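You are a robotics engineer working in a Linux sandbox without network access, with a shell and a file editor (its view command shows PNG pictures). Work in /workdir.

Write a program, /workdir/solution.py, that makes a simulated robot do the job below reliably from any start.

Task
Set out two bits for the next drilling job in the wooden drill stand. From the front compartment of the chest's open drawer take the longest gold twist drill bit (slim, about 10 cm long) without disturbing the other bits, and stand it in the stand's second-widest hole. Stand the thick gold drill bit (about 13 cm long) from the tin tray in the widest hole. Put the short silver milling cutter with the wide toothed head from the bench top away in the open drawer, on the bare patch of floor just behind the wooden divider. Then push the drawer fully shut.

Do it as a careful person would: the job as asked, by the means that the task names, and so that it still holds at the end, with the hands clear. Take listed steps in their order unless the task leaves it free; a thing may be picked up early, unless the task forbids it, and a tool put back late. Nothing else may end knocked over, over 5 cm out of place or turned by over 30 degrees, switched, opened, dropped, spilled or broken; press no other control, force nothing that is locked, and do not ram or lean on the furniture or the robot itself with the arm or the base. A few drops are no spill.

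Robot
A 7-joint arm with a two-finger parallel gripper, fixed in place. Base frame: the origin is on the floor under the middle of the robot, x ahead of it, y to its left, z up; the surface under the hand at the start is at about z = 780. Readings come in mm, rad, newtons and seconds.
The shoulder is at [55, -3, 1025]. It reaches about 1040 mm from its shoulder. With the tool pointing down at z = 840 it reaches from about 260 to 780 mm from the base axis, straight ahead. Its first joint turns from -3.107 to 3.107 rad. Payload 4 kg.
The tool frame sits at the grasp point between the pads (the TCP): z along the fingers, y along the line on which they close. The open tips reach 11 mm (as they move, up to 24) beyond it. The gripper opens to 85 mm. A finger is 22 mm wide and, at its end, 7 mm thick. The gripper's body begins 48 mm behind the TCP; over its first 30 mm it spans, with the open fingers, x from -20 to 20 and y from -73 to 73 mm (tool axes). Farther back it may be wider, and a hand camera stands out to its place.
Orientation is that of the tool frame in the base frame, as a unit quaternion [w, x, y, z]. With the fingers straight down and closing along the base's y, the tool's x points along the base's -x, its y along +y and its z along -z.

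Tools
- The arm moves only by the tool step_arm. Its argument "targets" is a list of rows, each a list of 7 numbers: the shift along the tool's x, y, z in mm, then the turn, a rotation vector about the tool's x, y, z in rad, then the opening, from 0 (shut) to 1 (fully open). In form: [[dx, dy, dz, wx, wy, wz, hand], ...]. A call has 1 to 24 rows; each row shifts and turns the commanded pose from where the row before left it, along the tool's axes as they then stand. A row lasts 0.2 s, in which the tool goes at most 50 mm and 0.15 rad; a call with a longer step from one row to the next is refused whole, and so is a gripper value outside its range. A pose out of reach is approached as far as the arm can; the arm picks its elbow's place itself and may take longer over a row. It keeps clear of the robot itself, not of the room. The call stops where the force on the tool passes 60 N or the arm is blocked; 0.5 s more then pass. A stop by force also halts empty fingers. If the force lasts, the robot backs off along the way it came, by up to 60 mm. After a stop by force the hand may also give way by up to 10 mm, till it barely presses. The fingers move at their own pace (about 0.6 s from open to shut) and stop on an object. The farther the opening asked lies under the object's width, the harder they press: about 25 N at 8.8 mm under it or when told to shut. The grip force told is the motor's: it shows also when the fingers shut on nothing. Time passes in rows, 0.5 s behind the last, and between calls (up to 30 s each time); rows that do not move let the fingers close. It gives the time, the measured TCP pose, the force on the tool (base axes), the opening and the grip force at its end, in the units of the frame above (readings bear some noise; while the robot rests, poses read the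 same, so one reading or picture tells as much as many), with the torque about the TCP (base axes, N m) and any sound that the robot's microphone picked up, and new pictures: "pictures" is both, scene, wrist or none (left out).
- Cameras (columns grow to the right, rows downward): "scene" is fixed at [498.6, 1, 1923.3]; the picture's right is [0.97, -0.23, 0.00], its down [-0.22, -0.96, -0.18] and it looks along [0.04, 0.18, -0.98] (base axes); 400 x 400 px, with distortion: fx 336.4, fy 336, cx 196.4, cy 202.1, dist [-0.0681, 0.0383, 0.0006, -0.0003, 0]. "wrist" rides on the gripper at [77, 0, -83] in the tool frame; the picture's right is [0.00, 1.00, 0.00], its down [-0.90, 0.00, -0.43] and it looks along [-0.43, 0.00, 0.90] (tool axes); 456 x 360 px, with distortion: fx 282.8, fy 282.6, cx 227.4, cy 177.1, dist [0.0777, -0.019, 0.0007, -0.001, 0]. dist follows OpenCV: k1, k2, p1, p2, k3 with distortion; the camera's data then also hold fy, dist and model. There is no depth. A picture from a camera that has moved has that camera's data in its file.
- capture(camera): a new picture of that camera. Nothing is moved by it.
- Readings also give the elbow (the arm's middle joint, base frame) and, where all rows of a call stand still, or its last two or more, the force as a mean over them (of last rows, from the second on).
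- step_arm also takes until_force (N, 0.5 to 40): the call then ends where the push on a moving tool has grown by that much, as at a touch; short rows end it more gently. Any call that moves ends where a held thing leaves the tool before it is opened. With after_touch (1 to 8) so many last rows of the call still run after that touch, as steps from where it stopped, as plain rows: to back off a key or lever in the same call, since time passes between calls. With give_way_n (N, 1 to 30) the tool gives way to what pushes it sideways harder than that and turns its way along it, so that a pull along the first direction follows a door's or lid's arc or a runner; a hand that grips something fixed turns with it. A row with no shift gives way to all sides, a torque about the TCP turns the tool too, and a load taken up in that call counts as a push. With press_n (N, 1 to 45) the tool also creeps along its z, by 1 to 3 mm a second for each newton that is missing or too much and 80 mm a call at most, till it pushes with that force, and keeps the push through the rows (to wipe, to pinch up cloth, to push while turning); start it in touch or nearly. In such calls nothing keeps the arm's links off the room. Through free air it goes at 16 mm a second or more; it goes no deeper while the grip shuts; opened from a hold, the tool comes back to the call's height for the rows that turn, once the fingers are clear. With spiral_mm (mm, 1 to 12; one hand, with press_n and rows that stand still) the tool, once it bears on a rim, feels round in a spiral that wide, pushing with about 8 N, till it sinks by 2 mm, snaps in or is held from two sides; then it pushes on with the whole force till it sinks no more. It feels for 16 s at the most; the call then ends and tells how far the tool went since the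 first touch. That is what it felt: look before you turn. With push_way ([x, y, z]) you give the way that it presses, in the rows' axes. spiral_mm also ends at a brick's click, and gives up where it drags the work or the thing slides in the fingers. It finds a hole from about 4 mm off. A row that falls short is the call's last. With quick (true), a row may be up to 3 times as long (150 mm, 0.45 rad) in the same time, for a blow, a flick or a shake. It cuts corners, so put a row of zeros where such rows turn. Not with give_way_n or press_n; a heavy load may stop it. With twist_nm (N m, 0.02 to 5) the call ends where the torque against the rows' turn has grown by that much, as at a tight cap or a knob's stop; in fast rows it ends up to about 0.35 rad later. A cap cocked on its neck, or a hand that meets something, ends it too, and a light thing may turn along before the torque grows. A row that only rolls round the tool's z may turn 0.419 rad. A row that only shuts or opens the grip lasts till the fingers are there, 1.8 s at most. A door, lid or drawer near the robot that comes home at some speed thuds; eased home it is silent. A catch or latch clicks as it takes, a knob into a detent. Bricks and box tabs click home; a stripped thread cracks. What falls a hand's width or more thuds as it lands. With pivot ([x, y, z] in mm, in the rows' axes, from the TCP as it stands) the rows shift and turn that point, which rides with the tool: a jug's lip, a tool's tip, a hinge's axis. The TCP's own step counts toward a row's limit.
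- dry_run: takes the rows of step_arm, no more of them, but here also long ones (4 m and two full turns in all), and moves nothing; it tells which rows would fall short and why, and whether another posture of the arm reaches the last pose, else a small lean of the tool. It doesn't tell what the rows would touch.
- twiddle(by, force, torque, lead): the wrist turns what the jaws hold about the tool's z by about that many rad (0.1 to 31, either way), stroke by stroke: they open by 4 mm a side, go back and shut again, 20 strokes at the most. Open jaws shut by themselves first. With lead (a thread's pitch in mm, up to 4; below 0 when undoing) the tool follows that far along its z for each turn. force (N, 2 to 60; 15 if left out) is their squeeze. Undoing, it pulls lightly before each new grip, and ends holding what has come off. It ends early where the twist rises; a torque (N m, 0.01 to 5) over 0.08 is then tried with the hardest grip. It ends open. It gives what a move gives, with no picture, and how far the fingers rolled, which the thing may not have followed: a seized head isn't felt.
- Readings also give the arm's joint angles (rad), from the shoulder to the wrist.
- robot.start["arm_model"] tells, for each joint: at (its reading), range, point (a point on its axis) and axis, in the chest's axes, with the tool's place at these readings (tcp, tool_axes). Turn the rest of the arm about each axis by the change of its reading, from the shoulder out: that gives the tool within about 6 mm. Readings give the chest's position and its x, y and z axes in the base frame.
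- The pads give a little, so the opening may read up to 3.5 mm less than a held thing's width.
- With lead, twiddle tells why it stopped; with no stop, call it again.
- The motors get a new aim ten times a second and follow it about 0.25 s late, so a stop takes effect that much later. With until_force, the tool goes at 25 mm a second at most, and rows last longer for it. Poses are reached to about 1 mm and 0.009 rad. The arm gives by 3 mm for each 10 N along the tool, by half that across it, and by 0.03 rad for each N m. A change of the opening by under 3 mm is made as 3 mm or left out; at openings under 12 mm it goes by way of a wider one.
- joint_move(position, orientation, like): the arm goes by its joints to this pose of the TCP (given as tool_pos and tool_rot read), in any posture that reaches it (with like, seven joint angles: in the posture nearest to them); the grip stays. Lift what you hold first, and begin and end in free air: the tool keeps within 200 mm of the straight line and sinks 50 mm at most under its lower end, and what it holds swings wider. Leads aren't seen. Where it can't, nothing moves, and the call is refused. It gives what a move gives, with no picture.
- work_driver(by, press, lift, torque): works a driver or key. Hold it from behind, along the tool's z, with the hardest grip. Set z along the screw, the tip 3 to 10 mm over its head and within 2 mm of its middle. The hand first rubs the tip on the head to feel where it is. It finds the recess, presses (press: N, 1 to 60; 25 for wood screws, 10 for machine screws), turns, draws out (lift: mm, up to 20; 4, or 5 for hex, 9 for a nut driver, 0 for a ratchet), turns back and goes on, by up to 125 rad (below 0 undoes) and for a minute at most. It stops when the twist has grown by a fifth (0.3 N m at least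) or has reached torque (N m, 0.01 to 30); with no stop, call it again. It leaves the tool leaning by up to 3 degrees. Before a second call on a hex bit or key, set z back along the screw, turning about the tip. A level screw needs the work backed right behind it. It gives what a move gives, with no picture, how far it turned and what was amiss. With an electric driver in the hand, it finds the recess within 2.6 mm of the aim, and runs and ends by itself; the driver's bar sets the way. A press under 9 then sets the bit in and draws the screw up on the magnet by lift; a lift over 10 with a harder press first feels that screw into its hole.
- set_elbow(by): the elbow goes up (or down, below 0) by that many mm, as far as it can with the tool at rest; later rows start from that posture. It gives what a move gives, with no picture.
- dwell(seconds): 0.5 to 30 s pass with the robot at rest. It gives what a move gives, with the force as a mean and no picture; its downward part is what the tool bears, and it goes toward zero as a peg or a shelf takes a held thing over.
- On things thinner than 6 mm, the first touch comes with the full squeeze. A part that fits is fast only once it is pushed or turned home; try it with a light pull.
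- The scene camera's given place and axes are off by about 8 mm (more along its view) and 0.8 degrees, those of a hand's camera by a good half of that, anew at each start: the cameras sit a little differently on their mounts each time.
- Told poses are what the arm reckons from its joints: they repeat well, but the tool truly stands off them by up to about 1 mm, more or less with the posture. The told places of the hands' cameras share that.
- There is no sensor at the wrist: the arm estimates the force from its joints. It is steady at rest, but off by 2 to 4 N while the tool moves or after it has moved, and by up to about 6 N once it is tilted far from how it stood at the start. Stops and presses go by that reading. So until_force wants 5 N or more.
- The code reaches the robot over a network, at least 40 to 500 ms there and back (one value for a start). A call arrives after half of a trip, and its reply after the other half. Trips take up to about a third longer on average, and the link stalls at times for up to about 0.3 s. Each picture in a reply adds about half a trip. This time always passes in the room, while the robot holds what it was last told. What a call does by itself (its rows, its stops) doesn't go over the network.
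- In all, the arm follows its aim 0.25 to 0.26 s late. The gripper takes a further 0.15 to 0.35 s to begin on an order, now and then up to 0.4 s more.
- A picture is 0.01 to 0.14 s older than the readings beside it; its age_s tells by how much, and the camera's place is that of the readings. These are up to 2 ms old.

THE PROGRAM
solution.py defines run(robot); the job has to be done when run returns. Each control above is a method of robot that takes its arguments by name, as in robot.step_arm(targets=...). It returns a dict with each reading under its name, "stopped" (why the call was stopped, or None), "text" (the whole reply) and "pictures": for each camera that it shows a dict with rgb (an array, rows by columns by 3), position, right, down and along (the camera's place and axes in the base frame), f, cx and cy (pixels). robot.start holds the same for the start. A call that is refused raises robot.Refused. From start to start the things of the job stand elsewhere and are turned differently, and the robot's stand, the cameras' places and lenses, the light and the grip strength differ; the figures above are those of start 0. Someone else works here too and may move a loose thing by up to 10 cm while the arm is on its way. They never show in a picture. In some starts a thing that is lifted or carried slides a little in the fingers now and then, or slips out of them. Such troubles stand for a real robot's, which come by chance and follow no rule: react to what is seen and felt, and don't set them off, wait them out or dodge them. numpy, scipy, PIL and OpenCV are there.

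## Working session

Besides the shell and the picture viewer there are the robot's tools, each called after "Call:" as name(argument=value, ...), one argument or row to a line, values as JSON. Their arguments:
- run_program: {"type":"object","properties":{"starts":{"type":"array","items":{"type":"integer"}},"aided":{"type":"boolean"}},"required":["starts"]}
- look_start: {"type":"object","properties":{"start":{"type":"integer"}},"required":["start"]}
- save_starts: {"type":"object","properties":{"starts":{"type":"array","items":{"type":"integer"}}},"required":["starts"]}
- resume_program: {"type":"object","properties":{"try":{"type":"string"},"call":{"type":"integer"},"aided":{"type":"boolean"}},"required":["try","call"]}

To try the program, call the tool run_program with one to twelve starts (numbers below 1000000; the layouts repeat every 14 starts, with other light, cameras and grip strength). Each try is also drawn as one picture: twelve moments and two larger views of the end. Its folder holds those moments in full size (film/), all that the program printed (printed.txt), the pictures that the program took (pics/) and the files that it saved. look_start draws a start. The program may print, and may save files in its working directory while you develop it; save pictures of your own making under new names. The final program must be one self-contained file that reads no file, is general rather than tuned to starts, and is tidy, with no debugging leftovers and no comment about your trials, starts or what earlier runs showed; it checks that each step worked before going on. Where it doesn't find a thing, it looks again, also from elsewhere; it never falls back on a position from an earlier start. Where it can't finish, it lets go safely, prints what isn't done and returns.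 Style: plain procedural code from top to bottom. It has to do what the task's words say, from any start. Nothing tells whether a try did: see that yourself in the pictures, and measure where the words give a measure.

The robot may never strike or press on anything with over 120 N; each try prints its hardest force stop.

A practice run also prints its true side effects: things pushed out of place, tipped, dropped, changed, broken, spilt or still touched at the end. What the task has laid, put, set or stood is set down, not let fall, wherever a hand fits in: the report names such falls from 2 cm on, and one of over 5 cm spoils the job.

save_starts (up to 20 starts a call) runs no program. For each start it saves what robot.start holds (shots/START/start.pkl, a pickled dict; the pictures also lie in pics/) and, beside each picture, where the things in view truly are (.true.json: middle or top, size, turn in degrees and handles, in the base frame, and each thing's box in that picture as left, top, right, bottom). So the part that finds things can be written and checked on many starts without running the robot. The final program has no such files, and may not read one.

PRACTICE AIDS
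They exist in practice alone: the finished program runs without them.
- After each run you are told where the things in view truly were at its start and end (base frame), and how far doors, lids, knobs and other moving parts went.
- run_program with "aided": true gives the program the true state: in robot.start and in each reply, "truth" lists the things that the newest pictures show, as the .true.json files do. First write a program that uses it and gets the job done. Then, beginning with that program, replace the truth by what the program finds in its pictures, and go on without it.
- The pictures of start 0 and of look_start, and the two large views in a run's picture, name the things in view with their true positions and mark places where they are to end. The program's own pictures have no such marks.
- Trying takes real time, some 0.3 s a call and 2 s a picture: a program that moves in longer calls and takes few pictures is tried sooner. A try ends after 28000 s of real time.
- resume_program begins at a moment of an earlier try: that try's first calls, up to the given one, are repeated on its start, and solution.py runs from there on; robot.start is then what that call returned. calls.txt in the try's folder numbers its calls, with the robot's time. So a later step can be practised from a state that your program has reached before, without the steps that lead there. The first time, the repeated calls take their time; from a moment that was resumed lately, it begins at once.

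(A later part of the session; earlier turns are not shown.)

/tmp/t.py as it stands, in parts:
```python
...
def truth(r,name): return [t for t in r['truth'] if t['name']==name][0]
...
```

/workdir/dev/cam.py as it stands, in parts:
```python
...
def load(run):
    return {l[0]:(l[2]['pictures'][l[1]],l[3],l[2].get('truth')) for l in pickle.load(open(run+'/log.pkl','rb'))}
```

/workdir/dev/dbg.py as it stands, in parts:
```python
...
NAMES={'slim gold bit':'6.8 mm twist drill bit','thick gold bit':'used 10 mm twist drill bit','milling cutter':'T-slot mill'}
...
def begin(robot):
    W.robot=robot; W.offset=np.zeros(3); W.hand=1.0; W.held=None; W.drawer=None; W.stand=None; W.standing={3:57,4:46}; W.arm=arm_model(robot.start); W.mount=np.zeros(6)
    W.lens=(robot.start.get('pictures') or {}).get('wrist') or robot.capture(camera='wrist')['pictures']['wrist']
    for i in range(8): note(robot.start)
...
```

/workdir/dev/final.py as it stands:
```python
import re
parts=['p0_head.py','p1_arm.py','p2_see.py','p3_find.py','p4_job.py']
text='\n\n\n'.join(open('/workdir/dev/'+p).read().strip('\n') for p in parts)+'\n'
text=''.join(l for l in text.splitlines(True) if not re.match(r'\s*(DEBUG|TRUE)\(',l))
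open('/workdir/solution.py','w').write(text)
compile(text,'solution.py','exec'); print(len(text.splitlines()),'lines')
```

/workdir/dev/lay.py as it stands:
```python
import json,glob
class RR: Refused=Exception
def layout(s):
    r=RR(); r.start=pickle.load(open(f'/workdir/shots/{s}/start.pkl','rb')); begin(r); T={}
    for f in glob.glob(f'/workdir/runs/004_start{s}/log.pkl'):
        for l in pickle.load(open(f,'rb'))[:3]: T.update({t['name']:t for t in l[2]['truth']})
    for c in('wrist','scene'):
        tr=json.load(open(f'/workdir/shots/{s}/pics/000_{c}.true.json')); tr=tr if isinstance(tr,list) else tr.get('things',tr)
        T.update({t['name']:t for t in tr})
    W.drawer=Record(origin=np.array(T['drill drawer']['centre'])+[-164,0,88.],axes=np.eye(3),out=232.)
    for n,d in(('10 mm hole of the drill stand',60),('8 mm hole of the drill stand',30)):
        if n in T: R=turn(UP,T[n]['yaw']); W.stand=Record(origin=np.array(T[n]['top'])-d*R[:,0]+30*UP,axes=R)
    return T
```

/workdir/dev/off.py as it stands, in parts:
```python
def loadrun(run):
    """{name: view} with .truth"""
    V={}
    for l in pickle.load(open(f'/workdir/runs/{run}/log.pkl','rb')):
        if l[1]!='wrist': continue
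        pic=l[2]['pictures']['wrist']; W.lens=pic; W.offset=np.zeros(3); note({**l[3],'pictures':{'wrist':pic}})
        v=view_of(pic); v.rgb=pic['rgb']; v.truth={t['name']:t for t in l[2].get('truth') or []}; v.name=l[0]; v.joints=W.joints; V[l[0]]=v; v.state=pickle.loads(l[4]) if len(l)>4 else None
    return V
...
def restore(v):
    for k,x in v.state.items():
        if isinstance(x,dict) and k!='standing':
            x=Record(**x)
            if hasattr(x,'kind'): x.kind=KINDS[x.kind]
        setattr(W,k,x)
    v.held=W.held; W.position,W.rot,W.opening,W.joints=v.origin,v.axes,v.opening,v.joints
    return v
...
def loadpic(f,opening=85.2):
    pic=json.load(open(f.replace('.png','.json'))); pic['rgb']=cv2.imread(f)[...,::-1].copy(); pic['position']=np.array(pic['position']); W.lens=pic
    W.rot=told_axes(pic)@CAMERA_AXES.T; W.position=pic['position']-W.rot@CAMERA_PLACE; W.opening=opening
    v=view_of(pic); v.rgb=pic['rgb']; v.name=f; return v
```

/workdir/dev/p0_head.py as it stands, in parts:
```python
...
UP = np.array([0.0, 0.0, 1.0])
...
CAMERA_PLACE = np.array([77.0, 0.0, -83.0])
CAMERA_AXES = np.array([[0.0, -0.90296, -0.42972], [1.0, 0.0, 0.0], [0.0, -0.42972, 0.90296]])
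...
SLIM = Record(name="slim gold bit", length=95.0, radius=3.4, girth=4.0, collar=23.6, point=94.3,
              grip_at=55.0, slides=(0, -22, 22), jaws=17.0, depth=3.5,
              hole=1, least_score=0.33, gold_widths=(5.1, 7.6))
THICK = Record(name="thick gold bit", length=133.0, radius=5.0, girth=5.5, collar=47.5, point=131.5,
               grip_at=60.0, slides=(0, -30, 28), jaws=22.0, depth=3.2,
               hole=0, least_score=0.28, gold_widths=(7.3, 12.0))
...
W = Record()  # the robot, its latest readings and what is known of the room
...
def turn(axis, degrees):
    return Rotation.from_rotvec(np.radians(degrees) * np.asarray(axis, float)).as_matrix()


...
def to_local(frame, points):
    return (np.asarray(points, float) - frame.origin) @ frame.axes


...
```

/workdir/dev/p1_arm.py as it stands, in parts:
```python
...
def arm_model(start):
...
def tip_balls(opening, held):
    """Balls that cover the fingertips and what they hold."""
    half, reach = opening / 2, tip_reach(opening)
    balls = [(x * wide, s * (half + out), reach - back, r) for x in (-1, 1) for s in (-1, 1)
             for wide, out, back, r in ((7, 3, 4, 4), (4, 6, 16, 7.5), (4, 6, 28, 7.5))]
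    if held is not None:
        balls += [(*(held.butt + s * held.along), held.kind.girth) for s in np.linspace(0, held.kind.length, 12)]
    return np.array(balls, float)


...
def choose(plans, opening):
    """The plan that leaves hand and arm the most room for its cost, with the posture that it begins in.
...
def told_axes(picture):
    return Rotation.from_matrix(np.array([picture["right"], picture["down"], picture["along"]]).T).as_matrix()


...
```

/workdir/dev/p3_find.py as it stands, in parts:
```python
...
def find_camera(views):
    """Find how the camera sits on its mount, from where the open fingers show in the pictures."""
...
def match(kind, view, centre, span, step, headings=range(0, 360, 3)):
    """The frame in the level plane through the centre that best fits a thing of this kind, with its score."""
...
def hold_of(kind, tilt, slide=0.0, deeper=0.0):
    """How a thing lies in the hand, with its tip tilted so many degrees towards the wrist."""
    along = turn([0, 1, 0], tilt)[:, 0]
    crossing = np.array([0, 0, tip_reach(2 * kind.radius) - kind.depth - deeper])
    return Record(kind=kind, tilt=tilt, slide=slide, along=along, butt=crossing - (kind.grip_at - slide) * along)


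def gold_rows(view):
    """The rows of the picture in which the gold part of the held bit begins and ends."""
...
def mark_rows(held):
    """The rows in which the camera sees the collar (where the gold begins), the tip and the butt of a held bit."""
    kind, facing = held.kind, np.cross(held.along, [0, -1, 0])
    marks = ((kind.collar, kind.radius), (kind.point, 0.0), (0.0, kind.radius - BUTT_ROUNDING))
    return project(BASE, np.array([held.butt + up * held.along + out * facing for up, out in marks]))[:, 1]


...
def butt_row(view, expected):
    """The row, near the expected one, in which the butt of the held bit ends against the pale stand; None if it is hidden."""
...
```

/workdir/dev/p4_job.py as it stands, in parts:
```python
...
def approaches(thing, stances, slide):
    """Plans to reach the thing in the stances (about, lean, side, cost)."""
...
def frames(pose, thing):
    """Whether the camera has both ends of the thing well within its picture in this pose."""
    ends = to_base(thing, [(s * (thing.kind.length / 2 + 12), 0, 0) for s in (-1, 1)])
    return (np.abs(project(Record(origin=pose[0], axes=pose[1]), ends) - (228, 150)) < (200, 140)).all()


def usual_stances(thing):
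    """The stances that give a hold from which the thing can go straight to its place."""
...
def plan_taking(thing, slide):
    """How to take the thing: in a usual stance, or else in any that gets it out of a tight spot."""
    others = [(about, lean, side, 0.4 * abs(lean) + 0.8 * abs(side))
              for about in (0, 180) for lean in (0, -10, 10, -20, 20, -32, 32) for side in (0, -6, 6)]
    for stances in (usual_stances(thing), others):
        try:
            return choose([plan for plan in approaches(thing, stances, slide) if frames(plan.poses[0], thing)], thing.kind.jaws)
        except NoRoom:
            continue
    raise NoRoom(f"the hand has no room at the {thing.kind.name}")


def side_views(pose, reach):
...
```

View /workdir/dev/tmp.png

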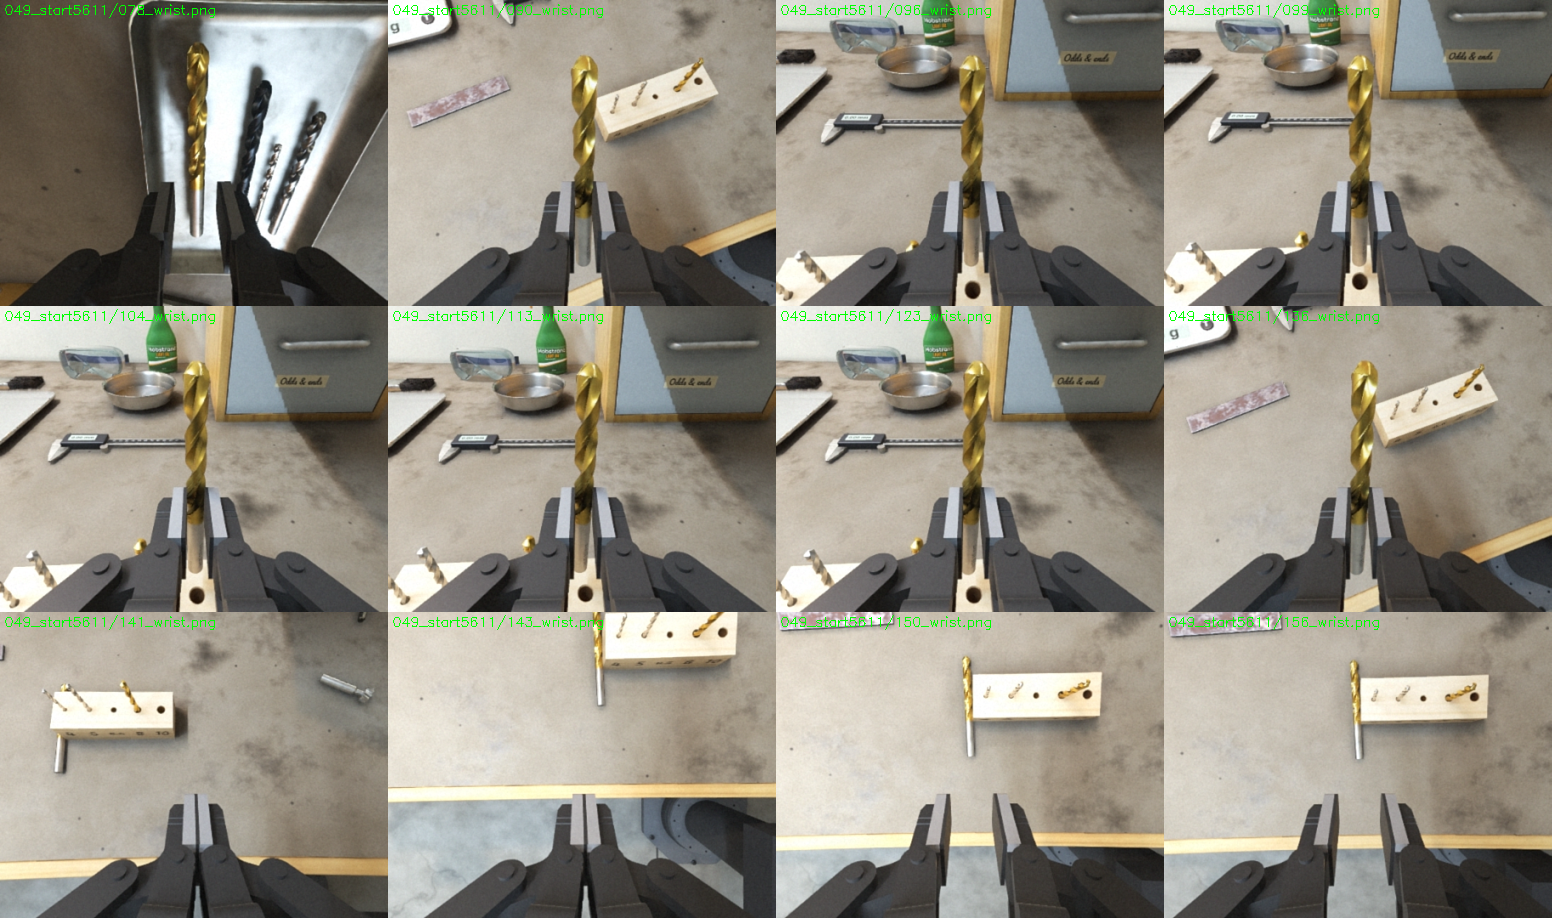

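```bash
cd /workdir; cat dev/o.sh dev/off.py; cat dev/dbg.py; cat dev/x5.py; grep -n "DEBUG\|TRUE" dev/p[0-4]*.py | cut -c1-210
```

```text
#!/bin/bash
# offline: o.sh script.py
cd /workdir/dev; cat p[0-8]_*.py dbg.py lay.py off.py $1 > /tmp/t_$$.py; cd ..; shift; python3 /tmp/t_$$.py "$@"
def loadrun(run):
    """{name: view} with .truth"""
    V={}
    for l in pickle.load(open(f'/workdir/runs/{run}/log.pkl','rb')):
        if l[1]!='wrist': continue
        pic=l[2]['pictures']['wrist']; W.lens=pic; W.offset=np.zeros(3); note({**l[3],'pictures':{'wrist':pic}})
        v=view_of(pic); v.rgb=pic['rgb']; v.truth={t['name']:t for t in l[2].get('truth') or []}; v.name=l[0]; v.joints=W.joints; V[l[0]]=v; v.state=pickle.loads(l[4]) if len(l)>4 else None
    return V
def show(ims,cols=3,sc=1,name='tmp'):
    ims=[cv2.resize(np.ascontiguousarray(i if i.ndim==3 else np.dstack([i]*3)).clip(0,255).astype(np.uint8),None,fx=sc,fy=sc,interpolation=cv2.INTER_CUBIC) for i in ims]
    h=max(i.shape[0] for i in ims); w=max(i.shape[1] for i in ims); ims=[cv2.copyMakeBorder(i,0,h-i.shape[0],0,w-i.shape[1],0) for i in ims]
    while len(ims)%cols: ims.append(ims[0]*0)
    cv2.imwrite(f'/workdir/dev/{name}.png',np.vstack([np.hstack(ims[i:i+cols]) for i in range(0,len(ims),cols)])[...,::-1])
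def overlay(v,pts,sc=2,col=(255,0,255),im=None):
    if im is None: im=cv2.resize(v.rgb,None,fx=sc,fy=sc,interpolation=cv2.INTER_CUBIC)
    for p in project(v,np.array(pts,float).reshape(-1,3)): cv2.circle(im,tuple(np.round((p+.5)*sc-.5).astype(int).tolist()),1,col,-1)
    return im
def truecor(s):
    c=pickle.load(open('/workdir/dev/cor2.pkl','rb'))[s]; return np.r_[CAMERA_AXES@c[:3],c[3:6]]
W.mount=np.zeros(6); W.held=None; W.drawer=None

KINDS={k.name:k for k in (SLIM,THICK,CUTTER)}
def restore(v):
    for k,x in v.state.items():
        if isinstance(x,dict) and k!='standing':
            x=Record(**x)
            if hasattr(x,'kind'): x.kind=KINDS[x.kind]
        setattr(W,k,x)
    v.held=W.held; W.position,W.rot,W.opening,W.joints=v.origin,v.axes,v.opening,v.joints
    return v
def limit(poses,opening,held):
    tcp,tool=between(poses); walls,floors=obstacles(True); out=[]
    for nm,balls,boxes in (('hand',hand_balls(opening),walls+floors),('tip',tip_balls(opening,held),walls)):
        for b in boxes:
            r=min((ball_clearance(tcp[i][None]+tool[i]@bl[:3],bl[3],[b]),i,tuple(bl.round().tolist())) for i in range(len(tcp)) for bl in balls)
            out.append((round(float(r[0]),1),nm,r[1],r[2],np.array(b[1]).tolist()))
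    return sorted(out)[:3]
import json, glob
def loadpic(f,opening=85.2):
    pic=json.load(open(f.replace('.png','.json'))); pic['rgb']=cv2.imread(f)[...,::-1].copy(); pic['position']=np.array(pic['position']); W.lens=pic
    W.rot=told_axes(pic)@CAMERA_AXES.T; W.position=pic['position']-W.rot@CAMERA_PLACE; W.opening=opening
    v=view_of(pic); v.rgb=pic['rgb']; v.name=f; return v


# ---- DEV
import pickle, time, sys, traceback
np.set_printoptions(precision=2, suppress=True, linewidth=200)
LOG=[]; TR={}; NOW=[0]
def DEBUG(*a): print('%5.0f'%NOW[0],*[round(float(x),2) if isinstance(x,(float,np.floating)) else x for x in a])
_note=note
def note(reply):
    NOW[0]=reply['time']
    for t in reply.get('truth') or []: TR[t['name']]=t
    r=_note(reply)
    if reply['stopped'] and 'as was asked' not in reply['stopped']: DEBUG('STOP',reply['stopped'][:120],W.position)
    for line in reply.get('text','').split('\n'):
        if 'sound' in line.lower() or 'heard' in line.lower(): DEBUG('SOUND',line[:120])
    return r
_look=look
def look():
    r=note(W.robot.step_arm(targets=still_rows(3),pictures='wrist')); f=sys._getframe(1)
    name='%02d_%s'%(len(LOG),f.f_code.co_name); v=view_of(r['pictures']['wrist']); v.name=name
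    state={k:getattr(W,k,None) for k in('held','drawer','stand','mount')}; state['standing']=dict(W.standing)
    LOG.append((name,'wrist',{'pictures':r['pictures'],'truth':r.get('truth')},{k:v for k,v in r.items() if k!='pictures'},pickle.dumps({k:{a:b for a,b in vars(x).items() if a!='kind'}|({'kind':x.kind.name} if hasattr(x,'kind') else {}) if isinstance(x,Record) else x for k,x in state.items()})))
    return v
NAMES={'slim gold bit':'6.8 mm twist drill bit','thick gold bit':'used 10 mm twist drill bit','milling cutter':'T-slot mill'}
def TRUE(thing):
    t=TR.get(NAMES[thing.kind.name])
    if t: DEBUG('true',t['centre'],t['yaw'],'in found frame',to_local(thing,t['centre']),(t['yaw']-heading_of(thing.axes[:,0])+180)%360-180)
def SWEEP(): list(fresh_views(THICK,W.position))
def begin(robot):
    W.robot=robot; W.offset=np.zeros(3); W.hand=1.0; W.held=None; W.drawer=None; W.stand=None; W.standing={3:57,4:46}; W.arm=arm_model(robot.start); W.mount=np.zeros(6)
    W.lens=(robot.start.get('pictures') or {}).get('wrist') or robot.capture(camera='wrist')['pictures']['wrist']
    for i in range(8): note(robot.start)
_run=run
def run(robot):
    out=sys.stdout; sys.stdout=open('debug.txt','w')
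    try: _run(robot)
    except Exception: traceback.print_exc(file=sys.stdout)
    finally:
        pickle.dump(LOG,open('log.pkl','wb')); sys.stdout.close(); sys.stdout=out
        print(''.join(l for l in open('debug.txt') if not l.startswith(' '))[-400:])

# ---- DEV: go on after the thick bit has slipped
def _run(robot):
    begin(robot); W.way_out=[]
    set_opening(85)
    bench_views, drawer_views = survey()
    seek_stand(bench_views[::-1]); seek_patch(drawer_views[::-1])
    W.standing[1]=65.0
    fetch_and_place(THICK, bench_views, to_base(W.drawer,(100,-300,0)))
    print('thick done')
dev/p1_arm.py:354:            DEBUG('REPLAN', W.joints, goal)
dev/p3_find.py:156:    DEBUG('fit', len(views), values, _)
dev/p3_find.py:179:    DEBUG('   gold', width, ends)
dev/p3_find.py:210:        DEBUG('recognise', kind.name, round(found.score, 2), getattr(found, 'origin', None))
dev/p3_find.py:220:            DEBUG('   shank', [(round(f.score, 2), round(float(shank_contrast(view, kind, f)), 2)) for f in (found, other)])
dev/p3_find.py:250:    DEBUG('patch', DEPTHS[front], ACROSS[right], ACROSS[left], radius, wood.max() - wood.min())
dev/p3_find.py:260:    DEBUG('covered', np.sum(patch.mean(1) < 0.8))
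dev/p3_find.py:314:    DEBUG('hold', np.array(rows), result.x, result.fun, W.gripped_tilt)
dev/p3_find.py:333:    DEBUG('butt', rows[rise.argmax()] - expected, rise.max() * 100, aside, curved[1] - middle[1])
dev/p3_find.py:348:    DEBUG('hole', values[:2] - near[:2], round(values[2], 2), round(share, 2), dark.score, dark.origin[:2] - near[:2])
dev/p3_find.py:359:    DEBUG('stands', seen.sum(), golden[seen].mean())
dev/p4_job.py:53:        DEBUG('drawer', round(found.score, 2), drawer.origin, round(share, 2), W.mount)
dev/p4_job.py:64:    DEBUG('drawer', W.drawer.origin, heading_of(W.drawer.axes[:, 0]), W.drawer.out)
dev/p4_job.py:74:    DEBUG('stand', round(found.score, 2), stand.origin, round(heading_of(stand.axes[:, 0]), 1), round(share, 2))
dev/p4_job.py:228:        DEBUG('plan', vars(plan.style), round(plan.room), plan.joints)
dev/p4_job.py:245:    DEBUG('last look', seen.score, to_local(thing, seen.origin), heading_of(thing.axes.T @ seen.axes[:, 0]))
dev/p4_job.py:261:    TRUE(thing)
dev/p4_job.py:266:        DEBUG('touched', W.position - position)
dev/p4_job.py:271:    DEBUG('grip', W.position - position, W.opening)
dev/p4_job.py:313:    DEBUG('lay', vars(plan.style), round(plan.room), plan.joints, heading_of(plan.poses[-1][1][:, 0]))
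dev/p4_job.py:320:    DEBUG('laid', W.position - position)
dev/p4_job.py:333:    DEBUG('aside', xs[column], ys[row], 2 * radius)
dev/p4_job.py:425:    DEBUG('top', top - hole[2], misfit)
dev/p4_job.py:441:    DEBUG('over', _, butt_now() - start)
dev/p4_job.py:446:    DEBUG('entered', start - hole, butt_now() - hole, W.stopped)
dev/p4_job.py:460:        DEBUG('depth', rock, top - butt_now()[2], W.force)
dev/p4_job.py:475:    DEBUG('standing', plan.heading, plan.lean, round(plan.room), plan.joints)
dev/p4_job.py:543:    DEBUG('push', plan.heading, plan.room, plan.joints)
dev/p4_job.py:548:        DEBUG('pushed', depth, stopped, pushed_in(), W.force, W.joints)
```

```bash
cd /workdir; dev/build.sh p0_head.py p1_arm.py p2_see.py p3_find.py p4_job.py dbg.py; wc -l solution.py
```

```text
1712 ../solution.py
1712 solution.py
```

Call:
run_program(
  starts=[5611],
  aided=true,
)

```text
start 5611: the program ran to its end; ended at 278 s after 128 calls; force stops 0; side effects: none; picture: runs/050_start5611/film.png
truly, at the start (base frame, mm): 6.8 mm twist drill bit middle [606.0, 211.0, 1015.0], turned -42.0 degrees; 8 mm hole of the drill stand top [430.0, 370.0, 790.0], turned -90.0 degrees; used 10 mm twist drill bit middle [634.0, -162.0, 789.0], turned -84.0 degrees; 10 mm hole of the drill stand top [430.0, 340.0, 790.0], turned -90.0 degrees; T-slot mill middle [480.0, 85.0, 788.0], turned -121.0 degrees; drill drawer back compartment top [722.0, 122.0, 1005.0], turned -90.0 degrees; drill drawer middle [689.0, 150.0, 1051.0], slid to 232.0 (shut 0.0, open 285.0); 5 mm twist drill bit middle [430.0, 430.0, 833.0], turned -142.0 degrees
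truly, at the end (base frame, mm): 6.8 mm twist drill bit middle [430.0, 372.0, 837.0], turned 178.0 degrees; 8 mm hole of the drill stand top [431.0, 372.0, 790.0], turned -90.0 degrees; used 10 mm twist drill bit middle [432.0, 342.0, 856.0], turned -94.0 degrees; 10 mm hole of the drill stand top [432.0, 342.0, 790.0], turned -90.0 degrees; drill drawer middle [921.0, 150.0, 1051.0], slid to 0.0 (shut 0.0, open 285.0); hand tool drawer middle [921.0, 150.0, 1198.0], slid to 0.0 (shut 0.0, open 285.0); ear defenders middle [950.0, 150.0, 1346.0], turned -75.0 degrees; odds and ends drawer middle [919.0, 150.0, 874.0], slid to 0.0 (shut 0.0, open 285.0); centre punch middle [650.0, 20.0, 785.0], turned -22.0 degrees; left eye shield middle [804.0, -223.0, 995.0], turned to -0.0 degrees (shut 0.0, open 95.0); digital caliper middle [670.0, 445.0, 784.0], turned -90.0 degrees
truly, parts that move: drill drawer slides from 0 (shut) to 285 (open) mm: 232 at the start, -0 to 232 on the way, 0 at the end; parts scale tare button slides from 0 (shut) to 2 (open) mm: -0 at the start, -0 to -0 on the way, -0 at the end; caliper slider slides from 0 (shut) to 140 (open) mm: 0 at the start, 0 to 0 on the way, 0 at the end; left eye shield turns from 0 (shut) to 95 (open) degrees: -0 at the start, -0 to -0 on the way, -0 at the end; left tool rest slides from 0 (shut) to 14 (open) mm: 0 at the start, 0 to 0 on the way, 0 at the end; left tool rest knob turns from 0 (shut) to 90 (open) degrees: 0 at the start, 0 to 0 on the way, 0 at the end; hand tool drawer slides from 0 (shut) to 285 (open) mm: 0 at the start, 0 to 0 on the way, 0 at the end; odds and ends drawer slides from 0 (shut) to 285 (open) mm: 0 at the start, 0 to 0 on the way, 0 at the end
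Done.
```

```bash
cd /workdir; cat runs/050_start5611/debug.txt | cut -c1-200 | sed -n 1,75p; cat > dev/t42.py <<'E'
import sys
R='/workdir/runs/049_start5611/pics/'
V=loadrun('050_start5611')
last=[v for v in V.values() if v.state['held'] is not None][-3]
vs=[loadpic(R+f'{n:03d}_wrist.png') for n in (5,8,12)]
find_camera(vs); print('mount',W.mount)
for n in (90,96,99,104,113,123,136):
    v=loadpic(R+f'{n:03d}_wrist.png',9.5)
    W.held=hold_of(THICK,10.0); W.gripped_tilt=10.0
    r=gold_rows(v)
    print(n,'pos',v.origin,'pitch of tool x from up',np.degrees(np.arccos(v.axes[2,0])),'rows',r,'expected',mark_rows(W.held), 'butt',butt_row(v,mark_rows(W.held)[2]+r[0]-mark_rows(W.held)[0]))
for v in V.values():
    if v.state['held'] is not None and v.state['held']['kind']==THICK.name:
        restore(v); t=v.truth.get(NAMES[THICK.name])
        print(v.name,v.origin,np.degrees(np.arccos(v.axes[2,0])),gold_rows(v),W.held.tilt,W.held.slide, t and to_local(v,t['centre']), W.held.butt+66.5*W.held.along)
E
dev/o.sh t42.py
```

```text
   24 drawer 0.25 [ 522.94  151.31 1139.  ] 0.87 [-0.36 -1.85  1.45  0.02  0.43  0.4 ]
   33 drawer [ 522.    150.82 1139.  ] -0.04 235.0
   33 stand 0.7 [430.86 400.89 820.  ] -90.0 1.0
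   33 patch 168.0 -84.0 13.0 41.0 0.26
   33 recognise slim gold bit 0.65 [ 606.14  211.7  1015.  ]
   33    gold 6.75 [ 0.  15.3]
   33    shank [(0.65, 2.65), (0.55, 1.08)]
   36 plan {'slide': 0, 'about': 0, 'lean': -10, 'side': 10, 'shift': array([ -0.02, -30.  ,   0.  ]), 'unlean': 10, 'cost': np.float64(5.600197209092601)} 14 [ 0.25  0.64  0.    0.46 -0.1   1.89 -1.0
   42 recognise slim gold bit 0.61 [ 604.66  213.04 1015.  ]
   42    gold 6.25 [ 1.  21.3]
   42    shank [(0.61, 1.74), (0.47, 1.12)]
   48 fit 2 [ 1.17 -0.69 -0.9   0.78 -1.31  4.37] 0.67
   52 last look 0.76 [-4.2  0.   0.1] 0.0
   52 fit 1 [-1.36  0.31  0.   -0.8   0.    3.79] 0.52
   52 true [606.0, 211.0, 1015.0] -42.0 in found frame [ 2.58 -0.23  0.88] 0.02
   56 grip [-0.39  0.91  0.67] 6.7
   66 hold [277.5 158.5] [14.    1.91 -0.11] [ 0.32 -0.21 -0.16  1.12] 11.31
   66 stand 0.55 [429.86 400.47 820.  ] -90.0 1.0
   66 standing -20 15.0 12 [ 1.43  0.81  0.    1.72  1.27  1.51 -2.55]
   73 hole [-0.59  0.83] 4.33 1.0 1.25 [-1.  1.]
   75 butt -1.5 4.42 0.0 0.0
   79 hold [277.5  158.5  298.54] [15.03  2.33  0.09] [-0.4   0.03  0.05  0.13  0.17] 11.31
   79 hold [277.5  158.08 298.54] [14.96  2.43  0.07] [-0.45  0.07  0.06  0.1   0.11] 11.31
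   79 top -0.26 0.46
   82 hole [-0.23 -0.14] 4.37 1.0 1.26 [-1.  0.]
   87 over 3 [-0.19  0.45  4.14]
   91 entered [-0.62 -1.32 -2.26] [ 1.22  3.57 -6.44] None
   94 depth 0.0 29.78 [0.7 1.3 3.1]
   99 stands 20 1.0
   99 recognise thick gold bit 0.42 [ 640.41 -207.78  787.  ]
   99    gold 9.25 [ 2. -2.]
   99    shank [(0.42, 0.21), (0.36, 1.53)]
  102 plan {'slide': 0, 'about': 0, 'lean': -10, 'side': 0, 'shift': array([0., 0., 0.]), 'unlean': 12, 'cost': np.float64(0.36)} 20 [-0.25  0.73  0.    1.01  0.03  1.39 -1.22]
  114 recognise thick gold bit 0.79 [ 638.27 -206.5   787.  ]
  114    gold 8.5 [0. 1.]
  114    shank [(0.79, 0.64), (0.74, 2.58)]
  120 fit 2 [ 1.73  0.39  0.93 -0.19 -0.68  4.7 ] 0.85
  124 last look 0.68 [-6.   -0.    0.07] -0.0
  124 fit 1 [-1.63 -0.33  0.    0.19 -0.    4.69] 0.6
  124 true [634.0, -162.0, 789.0] -84.0 in found frame [1.71 0.34 1.07] -0.0
  127 touched [ 0.07 -0.6   0.89]
  129 grip [-0.43 -0.3   1.19] 10.1
  146 hold [261.5  63.5] [10.1   0.25  0.14] [-0.29  0.16  0.2  -0.29] 10.68
  146 stand 0.38 [431.17 403.54 820.  ] -89.7 0.96
  146 standing 0 -15.0 8 [ 1.43  0.68  0.    2.2  -1.49 -1.36  0.27]
  166 hole [-1.25  0.86] 5.29 1.0 1.17 [-2.5  1.5]
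  169 butt 7.5 4.02 0.0 0.0
  172 hold [263.5   67.5  326.48] [ 5.52 -1.61 -0.16] [ 0.78 -0.68 -0.05 -0.23  0.83] 10.68
  172 hold [263.5   63.81 326.48] [ 5.18 -0.87 -0.04] [ 0.2  -0.21 -0.01 -0.05  0.3 ] 10.68
  172 top -0.45 0.42
  175 hole [0.21 0.07] 5.34 1.0 1.11 [-1.  1.]
  178 over 1 [0.36 0.16 4.8 ]
  182 entered [0.73 2.53 0.  ] [-0.1  -2.12 -6.54] None
  185 depth 0.0 30.41 [0.9 1.1 3. ]
  191 stands 20 1.0
  200 recognise milling cutter 0.86 [481.19  84.87 788.  ]
  202 plan {'slide': 0, 'about': 0, 'lean': -20, 'side': 0, 'shift': array([-80.  ,   0.05,   0.  ]), 'unlean': 0, 'cost': np.float64(6.800525890913602)} 20 [-0.05  0.08  0.    2.11 -0.43  0.85 -1.72]
  208 recognise milling cutter 0.77 [481.32  87.11 788.  ]
  213 last look 0.73 [-5.4 -0.6  0. ] 0.0
  213 true [480.0, 85.0, 788.0] -121.0 in found frame [ 2.48 -0.09  0.  ] -1.0
  216 touched [-0.59  0.9  -0.35]
  218 grip [-0.49  0.8   0.75] 12.0
  222 lay {'slide': 0, 'about': 0, 'lean': np.float64(-20.0), 'side': -13, 'shift': array([-70.  ,   0.05,   0.  ]), 'unlean': 0, 'cost': np.float64(5.1504601545494015)} 5 [0.38 0.54 0.   0.73 0.34 1.
  239 laid [ 0.95 -0.12  3.02]
  251 covered 70
  253 push -15 14.01 [ 0.85 -0.05  0.    1.9   0.76  1.06 -1.41]
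  268 pushed 219.0 False 213.95 [-10.9   2.4   1.3] [ 0.83  0.43  0.44  1.61  1.08  0.55 -1.55]
  273 SOUND heard: thud
  277 pushed 250.0 True 230.98 [-4.   1.9  1.3] [ 0.83  0.47  0.47  1.59  1.11  0.52 -1.6 ]
Done.
mount [-0.45 -1.63  1.57  0.02  0.34  0.43]
  251 butt 1.25 2.84 0.0 0.0
90 pos [321.54 545.16 992.53] pitch of tool x from up 50.08399800940438 rows (np.float64(256.5), np.float64(65.5)) expected [261.26  64.28 316.62] butt 313.31013086354415
  251 butt 1.25 3.11 0.0 0.0
96 pos [425.15 345.2  903.92] pitch of tool x from up 15.59462363004201 rows (np.float64(256.5), np.float64(68.5)) expected [261.26  64.28 316.62] butt 313.31013086354415
  251 butt 1.25 3.66 0.0 0.0
99 pos [419.91 344.77 903.5 ] pitch of tool x from up 15.613910541224922 rows (np.float64(256.5), np.float64(69.5)) expected [261.26  64.28 316.62] butt 313.31013086354415
  251 butt 2.5 3.38 0.0 0.0
104 pos [416.44 345.76 905.54] pitch of tool x from up 10.7764279550943 rows (np.float64(256.5), np.float64(68.5)) expected [261.26  64.28 316.62] butt 314.56013086354415
  251 butt 0.5 3.32 0.0 0.0
113 pos [414.98 345.26 905.41] pitch of tool x from up 10.376142754115095 rows (np.float64(256.5), np.float64(82.5)) expected [261.26  64.28 316.62] butt 312.56013086354415
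  251 butt 2.0 3.05 0.0 0.0
123 pos [416.27 345.77 905.36] pitch of tool x from up 10.757266235127942 rows (np.float64(257.5), np.float64(80.5)) expected [261.26  64.28 316.62] butt 315.06013086354415
  251 butt 3.25 2.75 0.0 0.0
136 pos [323.16 550.09 993.03] pitch of tool x from up 50.07904363924613 rows (np.float64(256.5), np.float64(64.5)) expected [261.26  64.28 316.62] butt 315.31013086354415
18_stand_view [321.11 545.61 991.73] 50.01234314881587 (np.float64(261.5), np.float64(63.5)) 10.681470011276097 0 [ 7.72  0.12 20.47] [ 6.39  0.   20.09]
19_hover [416.95 343.82 902.91] 10.459602832280185 (np.float64(263.5), np.float64(67.5)) 10.388837400419398 0.25375633778555423 [ 7.03  0.89 21.13] [ 6.65  0.   19.97]
20_hover [417.95 344.9  904.19] 10.138174542457024 (np.float64(263.5), np.float64(67.5)) 10.388837400419398 0.25375633778555423 [ 6.64  0.77 21.21] [ 6.65  0.   19.97]
21_hover [408.55 346.69 902.58] 5.289123636294378 (np.float64(263.5), np.float64(64.5)) 5.178930621738096 -0.8736561449252139 [ 6.38  0.74 20.95] [ 5.6   0.   20.82]
```

```bash
cd /workdir; cat > dev/x6.py <<'E'

# ---- DEV: where is the bit in the hand
def _run(robot):
    s=robot.start
    print('start',s['time'],s['tool_pos'],s['tool_rot'],s['opening'],s['gripper_force'],s['ft_force'],s['stopped'])
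    begin(robot); W.hand=0.0
    r=robot.capture(camera='wrist'); pic=r['pictures']['wrist']
    rot=told_axes(pic)@CAMERA_AXES.T; pos=pic['position']-rot@CAMERA_PLACE
    for t in r.get('truth') or []:
        if t['name']==NAMES[THICK.name]: print('truth',t['centre'],t.get('yaw'),t.get('tilt'),'in tool',(np.array(t['centre'])-pos)@rot,'pos',pos)
E
dev/build.sh p0_head.py p1_arm.py p2_see.py p3_find.py p4_job.py dbg.py x6.py; sed -n 58,72p runs/050_start5611/calls.txt
```

```text
1722 ../solution.py
58 113.5 s step_arm
59 115.1 s step_arm
60 116.3 s step_arm
61 117.9 s step_arm
62 119.1 s step_arm
63 120.3 s step_arm
64 122.8 s step_arm
65 124.0 s step_arm
66 125.0 s step_arm
67 126.8 s step_arm
68 127.6 s step_arm
69 129.2 s step_arm
70 130.4 s step_arm
71 132.5 s step_arm
72 142.3 s step_arm
```

Call:
resume_program(
  try="049_start5611",
  call=65,
  aided=true,
)

```text
start 5611: the program ran to its end; ended at 125 s after 2 calls; force stops 0; side effects: dull drill is still touched; picture: runs/051_start5611/film.png
truly, at the start (base frame, mm): 6.8 mm twist drill bit middle [606.0, 211.0, 1015.0], turned -42.0 degrees; 8 mm hole of the drill stand top [430.0, 370.0, 790.0], turned -90.0 degrees; used 10 mm twist drill bit middle [634.0, -162.0, 789.0], turned -84.0 degrees; 10 mm hole of the drill stand top [430.0, 340.0, 790.0], turned -90.0 degrees; T-slot mill middle [480.0, 85.0, 788.0], turned -121.0 degrees; drill drawer back compartment top [722.0, 122.0, 1005.0], turned -90.0 degrees; drill drawer middle [689.0, 150.0, 1051.0], slid to 232.0 (shut 0.0, open 285.0); 5 mm twist drill bit middle [430.0, 430.0, 833.0], turned -142.0 degrees
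truly, at the end (base frame, mm): 6.8 mm twist drill bit middle [431.0, 374.0, 837.0], turned 152.0 degrees; 8 mm hole of the drill stand top [432.0, 373.0, 790.0], turned -90.0 degrees; used 10 mm twist drill bit middle [634.0, -162.0, 789.0], turned -84.0 degrees; 10 mm hole of the drill stand top [432.0, 343.0, 790.0], turned -90.0 degrees; T-slot mill middle [480.0, 85.0, 788.0], turned -121.0 degrees; drill drawer back compartment top [722.0, 122.0, 1005.0], turned -90.0 degrees; drill drawer middle [689.0, 150.0, 1051.0], slid to 232.0 (shut 0.0, open 285.0); used 8 mm twist drill bit middle [603.0, -156.0, 788.0], turned -86.0 degrees; tin tray middle [605.0, -150.0, 789.0], turned -86.0 degrees; 4 mm twist drill bit middle [587.0, -140.0, 786.0], turned -87.0 degrees; used 6.5 mm twist drill bit middle [572.0, -150.0, 787.0], turned -88.0 degrees; centre punch middle [650.0, 20.0, 785.0], turned -22.0 degrees; cut-off bolt middle [549.0, -348.0, 785.0], turned -70.0 degrees; left tool rest middle [817.0, -231.0, 906.0], slid to 0.0 (shut 0.0, open 14.0); left tool rest knob middle [820.0, -266.0, 880.0], turned to 0.0 degrees (shut 0.0, open 90.0); cut-off axle rod middle [505.0, -350.0, 786.0], turned -87.0 degrees
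truly, parts that move: drill drawer slides from 0 (shut) to 285 (open) mm: 232 at the start, 232 to 232 on the way, 232 at the end; parts scale tare button slides from 0 (shut) to 2 (open) mm: -0 at the start, -0 to -0 on the way, -0 at the end; caliper slider slides from 0 (shut) to 140 (open) mm: 0 at the start, 0 to 0 on the way, 0 at the end; left eye shield turns from 0 (shut) to 95 (open) degrees: -0 at the start, -0 to -0 on the way, -0 at the end; left tool rest slides from 0 (shut) to 14 (open) mm: 0 at the start, 0 to 0 on the way, 0 at the end; left tool rest knob turns from 0 (shut) to 90 (open) degrees: 0 at the start, 0 to 0 on the way, 0 at the end
start 124.4 [633.7, -159.1, 810.9] [-0.059, 0.74, -0.667, -0.065] 10.1 27.3 [0.6, 2.3, 3.4] None
truth [634.0, -162.0, 789.0] -84.0 0 in tool [ 7.73 -0.86 20.83] pos [ 632.72 -158.13  810.86]
```

Call:
resume_program(
  try="049_start5611",
  call=70,
  aided=true,
)

```text
start 5611: the program ran to its end; ended at 142 s after 1 calls; force stops 0; side effects: dull drill is still touched; picture: runs/052_start5611/film.png
truly, at the start (base frame, mm): 6.8 mm twist drill bit middle [606.0, 211.0, 1015.0], turned -42.0 degrees; 8 mm hole of the drill stand top [430.0, 370.0, 790.0], turned -90.0 degrees; used 10 mm twist drill bit middle [634.0, -162.0, 789.0], turned -84.0 degrees; 10 mm hole of the drill stand top [430.0, 340.0, 790.0], turned -90.0 degrees; T-slot mill middle [480.0, 85.0, 788.0], turned -121.0 degrees; drill drawer back compartment top [722.0, 122.0, 1005.0], turned -90.0 degrees; drill drawer middle [689.0, 150.0, 1051.0], slid to 232.0 (shut 0.0, open 285.0); 5 mm twist drill bit middle [430.0, 430.0, 833.0], turned -142.0 degrees
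truly, at the end (base frame, mm): 6.8 mm twist drill bit middle [431.0, 374.0, 837.0], turned 152.0 degrees; 8 mm hole of the drill stand top [432.0, 373.0, 790.0], turned -90.0 degrees; used 10 mm twist drill bit middle [343.0, 537.0, 978.0], turned -19.0 degrees; 10 mm hole of the drill stand top [432.0, 343.0, 790.0], turned -90.0 degrees; T-slot mill middle [480.0, 85.0, 788.0], turned -121.0 degrees; drill drawer back compartment top [722.0, 122.0, 1005.0], turned -90.0 degrees; drill drawer middle [689.0, 150.0, 1051.0], slid to 232.0 (shut 0.0, open 285.0); 4 mm twist drill bit middle [431.0, 463.0, 827.0], turned 142.0 degrees; 5 mm twist drill bit middle [431.0, 433.0, 833.0], turned -146.0 degrees; drill stand middle [431.0, 403.0, 800.0], turned -90.0 degrees; flat steel bar middle [535.0, 650.0, 782.0], turned -85.0 degrees; parts scale tare button middle [664.0, 655.0, 799.0], slid to -0.0 (shut 0.0, open 2.0); caliper slider middle [679.0, 512.0, 787.0], slid to 0.0 (shut 0.0, open 140.0); digital caliper middle [670.0, 445.0, 784.0], turned -90.0 degrees
truly, parts that move: drill drawer slides from 0 (shut) to 285 (open) mm: 232 at the start, 232 to 232 on the way, 232 at the end; left tool rest slides from 0 (shut) to 14 (open) mm: 0 at the start, 0 to 0 on the way, 0 at the end; left tool rest knob turns from 0 (shut) to 90 (open) degrees: 0 at the start, 0 to 0 on the way, 0 at the end; left eye shield turns from 0 (shut) to 95 (open) degrees: -0 at the start, -0 to -0 on the way, -0 at the end; parts scale tare button slides from 0 (shut) to 2 (open) mm: -0 at the start, -0 to -0 on the way, -0 at the end; caliper slider slides from 0 (shut) to 140 (open) mm: 0 at the start, 0 to 0 on the way, 0 at the end
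start 141.4 [322.5, 544.9, 993.1] [0.056, 0.925, -0.163, 0.338] 9.2 27.3 [1.9, 1.2, -0.6] None
truth [343.0, 538.0, 978.0] -19.0 52 in tool [ 7.88 -0.1  26.14] pos [321.45 545.62 992.91]
```

```bash
cd /workdir; cat > dev/t43.py <<'E'
import re,os
for run in sorted(glob.glob('/workdir/runs/0[2-5]*_start*')):
    n=int(os.path.basename(run)[:3])
    if n<29 or n in(31,33,34,35,39,40,41) or not os.path.exists(run+'/log.pkl'): continue
    L=pickle.load(open(run+'/log.pkl','rb'))
    grips=[(float(l.split()[0]),float(l.split()[-1])) for l in open(run+'/debug.txt') if re.match(r'\s*\d+ grip ',l)]
    out={}
    for l in L:
        if len(l)<5: continue
        st=pickle.loads(l[4])
        if st['held'] is None: continue
        g=[o for t,o in grips if t<=l[3]['time']+0.5]
        if not g: continue
        out.setdefault((st['held']['kind'][:5],g[-1]),[]).append(round(l[3]['opening']-g[-1],1))
    print(os.path.basename(run),'; '.join(f'{k[0]} {k[1]}: {min(v)}..{max(v)}' for k,v in out.items()))
E
dev/o.sh t43.py
```

```text
029_start11 slim  6.7: 0.0..0.0; thick 9.9: 0.0..0.0
029_start12 slim  6.9: 0.0..0.0; thick 9.9: 0.0..0.0
029_start13 slim  6.7: 0.0..0.0; thick 10.1: 0.0..0.0
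029_start5 slim  6.8: 0.0..0.0; thick 10.0: 0.0..0.0
029_start6 slim  6.7: 0.0..0.0; thick 10.0: 0.0..0.0
029_start7 slim  6.9: 0.0..0.0; thick 9.9: 0.0..0.0
029_start8 slim  6.9: 0.0..0.0; thick 9.9: 0.0..0.0
029_start9 slim  6.7: 0.0..0.0; thick 9.9: 0.0..0.0
030_start100 slim  6.8: 0.0..0.0; thick 10.0: 0.0..0.0
030_start101 slim  6.8: 0.0..0.0; thick 10.1: 0.0..0.0
030_start102 slim  6.8: 0.0..0.0; thick 10.0: 0.0..0.0
030_start103 slim  6.7: 0.0..0.0; thick 10.1: 0.0..0.0
030_start104 slim  6.8: 0.0..0.0; thick 10.0: 0.0..0.0
030_start105 slim  6.9: 0.0..0.0; thick 9.9: 0.0..0.0
030_start106 slim  6.8: 0.0..0.0; thick 10.1: 0.0..0.0
030_start107 slim  6.8: 0.0..0.0; thick 10.0: 0.0..0.0
030_start108 slim  6.9: 0.0..0.0; thick 9.9: 0.0..0.0
030_start8 slim  6.9: 0.0..0.0; thick 9.9: 0.0..0.0
032_start200 slim  6.8: 0.0..0.0; thick 10.0: 0.0..0.0
032_start201 slim  6.7: 0.0..0.0; thick 9.9: 0.0..0.0
032_start202 slim  6.8: 0.0..0.0
032_start203 slim  6.9: 0.0..0.0; thick 9.9: 0.0..0.0
032_start204 slim  6.8: 0.0..0.0; thick 10.0: 0.0..0.0
032_start205 slim  6.7: 0.0..0.0; thick 10.0: 0.0..0.0
032_start206 slim  6.7: 0.0..0.0
032_start207 slim  6.8: 0.0..0.0; thick 10.0: 0.0..0.0
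036_start208 slim  6.6: 0.0..0.0; thick 10.1: 0.0..0.0
036_start209 slim  6.8: 0.0..0.0; thick 9.9: 0.0..0.0
036_start210 slim  6.7: 0.0..0.0; thick 10.1: 0.0..0.0
036_start211 slim  6.7: 0.0..0.0; thick 9.9: 0.0..0.0
036_start212 slim  6.8: 0.0..0.0; thick 10.0: 0.0..0.0
036_start213 slim  6.9: 0.0..0.0; thick 9.9: 0.0..0.0
036_start216 slim  6.8: 0.0..0.0; thick 10.0: 0.0..0.0
036_start220 slim  6.8: 0.0..0.0; thick 10.0: 0.0..0.0
038_start321 slim  6.9: 0.0..0.0; thick 9.9: 0.0..0.0
047_start308 slim  6.6: 0.0..0.0; thick 10.1: 0.0..0.0
047_start4202 slim  6.7: 0.0..0.0; thick 10.1: 0.0..0.0
047_start4211 slim  6.7: 0.0..0.0; thick 9.9: -0.3..0.0
047_start7002 slim  6.9: 0.0..0.0; thick 9.9: 0.0..0.0
047_start7021 slim  6.8: 0.0..0.0; thick 10.0: 0.0..0.0
047_start7034 slim  6.9: 0.0..0.0; thick 9.9: 0.0..0.0
047_start7061 slim  6.8: 0.0..0.0; thick 10.1: 0.0..0.0
047_start7068 slim  6.8: 0.0..0.0; thick 10.0: 0.0..0.0
048_start308 slim  6.6: 0.0..0.0; thick 10.1: 0.0..0.0
048_start4211 slim  6.7: 0.0..0.0; thick 9.9: 0.0..0.0
048_start7 slim  6.9: 0.0..0.0; thick 9.9: 0.0..0.0
048_start7004 slim  6.9: 0.0..0.0; thick 9.9: 0.0..0.0
048_start7020 slim  6.8: 0.0..0.0; thick 9.9: 0.0..0.0
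048_start7034 slim  6.9: 0.0..0.0; thick 9.9: 0.0..0.0
048_start7058 slim  6.7: 0.0..0.0; thick 9.9: 0.0..0.0
048_start7064 slim  6.9: 0.0..0.0; thick 9.9: 0.0..0.0
050_start5611 slim  6.7: 0.0..0.0; thick 10.1: 0.0..0.0
051_start5611 
052_start5611 
```

```bash
cd /workdir; cat > dev/t44.py <<'E'
import time
V=loadrun('050_start5611'); v=V['18_stand_view']; restore(v)
st=pickle.load(open('/workdir/shots/7000/start.pkl','rb')); W.arm=arm_model(st)
W.held=None; W.opening=22; W.stand=Record(origin=np.array([432,403,820.]),axes=turn(UP,-90))
def test(kind,origin,heading,slides):
    thing=Record(kind=kind,origin=np.array(origin,float),axes=turn(UP,heading))
    for s in slides:
        t=time.time()
        try:
            p=plan_taking(thing,s); print(kind.name,origin,heading,s,'ok',{k:x for k,x in vars(p.style).items() if k in('about','lean','side','unlean')},round(p.room,1),round(time.time()-t,1))
        except NoRoom as e: print(kind.name,origin,heading,s,'NO',round(time.time()-t,1))
test(THICK,(424,483,785),3,(28,36,42,48,-50,-58))
test(THICK,(432,483,785),180,(28,36,42,48,-50,-58))
test(SLIM,(420,481.5,783.4),0,(22,36,44,-30))
E
dev/o.sh t44.py
```

```text
thick gold bit (424, 483, 785) 3 28 NO 0.5
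thick gold bit (424, 483, 785) 3 36 NO 0.5
thick gold bit (424, 483, 785) 3 42 NO 0.5
thick gold bit (424, 483, 785) 3 48 NO 0.5
thick gold bit (424, 483, 785) 3 -50 NO 0.7
thick gold bit (424, 483, 785) 3 -58 NO 0.7
thick gold bit (432, 483, 785) 180 28 NO 0.8
thick gold bit (432, 483, 785) 180 36 NO 0.7
thick gold bit (432, 483, 785) 180 42 NO 0.8
thick gold bit (432, 483, 785) 180 48 NO 0.8
thick gold bit (432, 483, 785) 180 -50 NO 0.7
thick gold bit (432, 483, 785) 180 -58 NO 0.7
slim gold bit (420, 481.5, 783.4) 0 22 NO 0.6
slim gold bit (420, 481.5, 783.4) 0 36 NO 0.6
slim gold bit (420, 481.5, 783.4) 0 44 NO 0.5
slim gold bit (420, 481.5, 783.4) 0 -30 NO 0.7
```

```bash
cd /workdir; grep -n "girth" dev/p[0-4]*.py; python3 - <<'E'
def sub(f,a,b):
    t=open(f).read(); assert t.count(a)==1,(f,a,t.count(a)); open(f,'w').write(t.replace(a,b))
sub('dev/p1_arm.py',"held.kind.girth) for s in","held.girth) for s in")
sub('dev/p3_find.py',"""    return Record(kind=kind, tilt=tilt, slide=slide, along=along, butt=crossing - (kind.grip_at - slide) * along)
""","""    butt = crossing - (kind.grip_at - slide) * along
    return Record(kind=kind, girth=kind.girth, tilt=tilt, slide=slide, along=along, butt=butt)
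""")
sub('dev/p4_job.py',"""    for stances in (usual_stances(thing), others):
        try:
            return choose([plan for plan in approaches(thing, stances, slide) if frames(plan.poses[0], thing)], thing.kind.jaws)
""","""    for stances in (usual_stances(thing), others):
        plans = [plan for plan in approaches(thing, stances, slide) if frames(plan.poses[0], thing)]
        if stances is others:
            for plan in plans:
                plan.held.girth = 0.0  # it may brush along what it lies against
        try:
            return choose(plans, thing.kind.jaws)
""")
E
dev/o.sh t44.py
```

```text
dev/p0_head.py:44:SLIM = Record(name="slim gold bit", length=95.0, radius=3.4, girth=4.0, collar=23.6, point=94.3,
dev/p0_head.py:47:THICK = Record(name="thick gold bit", length=133.0, radius=5.0, girth=5.5, collar=47.5, point=131.5,
dev/p0_head.py:50:CUTTER = Record(name="milling cutter", length=68.0, radius=6.0, girth=10.0,
dev/p1_arm.py:84:        balls += [(*(held.butt + s * held.along), held.kind.girth) for s in np.linspace(0, held.kind.length, 12)]
dev/p2_see.py:52:        parts.append([end + (0, s * (view.held.kind.girth + 1), 0) for end in ends for s in (-1, 1)])
thick gold bit (424, 483, 785) 3 28 ok {'about': 180, 'lean': 0, 'side': 0, 'unlean': 0} 4.1 0.5
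thick gold bit (424, 483, 785) 3 36 ok {'about': 180, 'lean': 0, 'side': 0, 'unlean': 0} 4.2 0.5
thick gold bit (424, 483, 785) 3 42 ok {'about': 180, 'lean': 0, 'side': 0, 'unlean': 0} 4.2 0.5
thick gold bit (424, 483, 785) 3 48 ok {'about': 180, 'lean': 0, 'side': 0, 'unlean': 0} 4.2 0.4
thick gold bit (424, 483, 785) 3 -50 ok {'about': 0, 'lean': -10, 'side': 0, 'unlean': 12} 0.5 0.7
thick gold bit (424, 483, 785) 3 -58 ok {'about': 0, 'lean': 0, 'side': 0, 'unlean': 0} 4.2 0.8
thick gold bit (432, 483, 785) 180 28 NO 0.8
thick gold bit (432, 483, 785) 180 36 ok {'about': 180, 'lean': 0, 'side': 0, 'unlean': 0} 4.9 0.7
thick gold bit (432, 483, 785) 180 42 ok {'about': 180, 'lean': 0, 'side': 0, 'unlean': 0} 5.0 0.8
thick gold bit (432, 483, 785) 180 48 ok {'about': 180, 'lean': 0, 'side': 0, 'unlean': 0} 5.0 0.8
thick gold bit (432, 483, 785) 180 -50 ok {'about': 0, 'lean': 0, 'side': 0, 'unlean': 0} 5.0 0.7
thick gold bit (432, 483, 785) 180 -58 ok {'about': 0, 'lean': 0, 'side': 0, 'unlean': 0} 5.0 0.7
slim gold bit (420, 481.5, 783.4) 0 22 NO 0.6
slim gold bit (420, 481.5, 783.4) 0 36 ok {'about': 0, 'lean': 0, 'side': 0, 'unlean': 0} 2.2 0.7
slim gold bit (420, 481.5, 783.4) 0 44 ok {'about': 0, 'lean': 0, 'side': 0, 'unlean': 0} 3.5 0.6
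slim gold bit (420, 481.5, 783.4) 0 -30 NO 0.9
```

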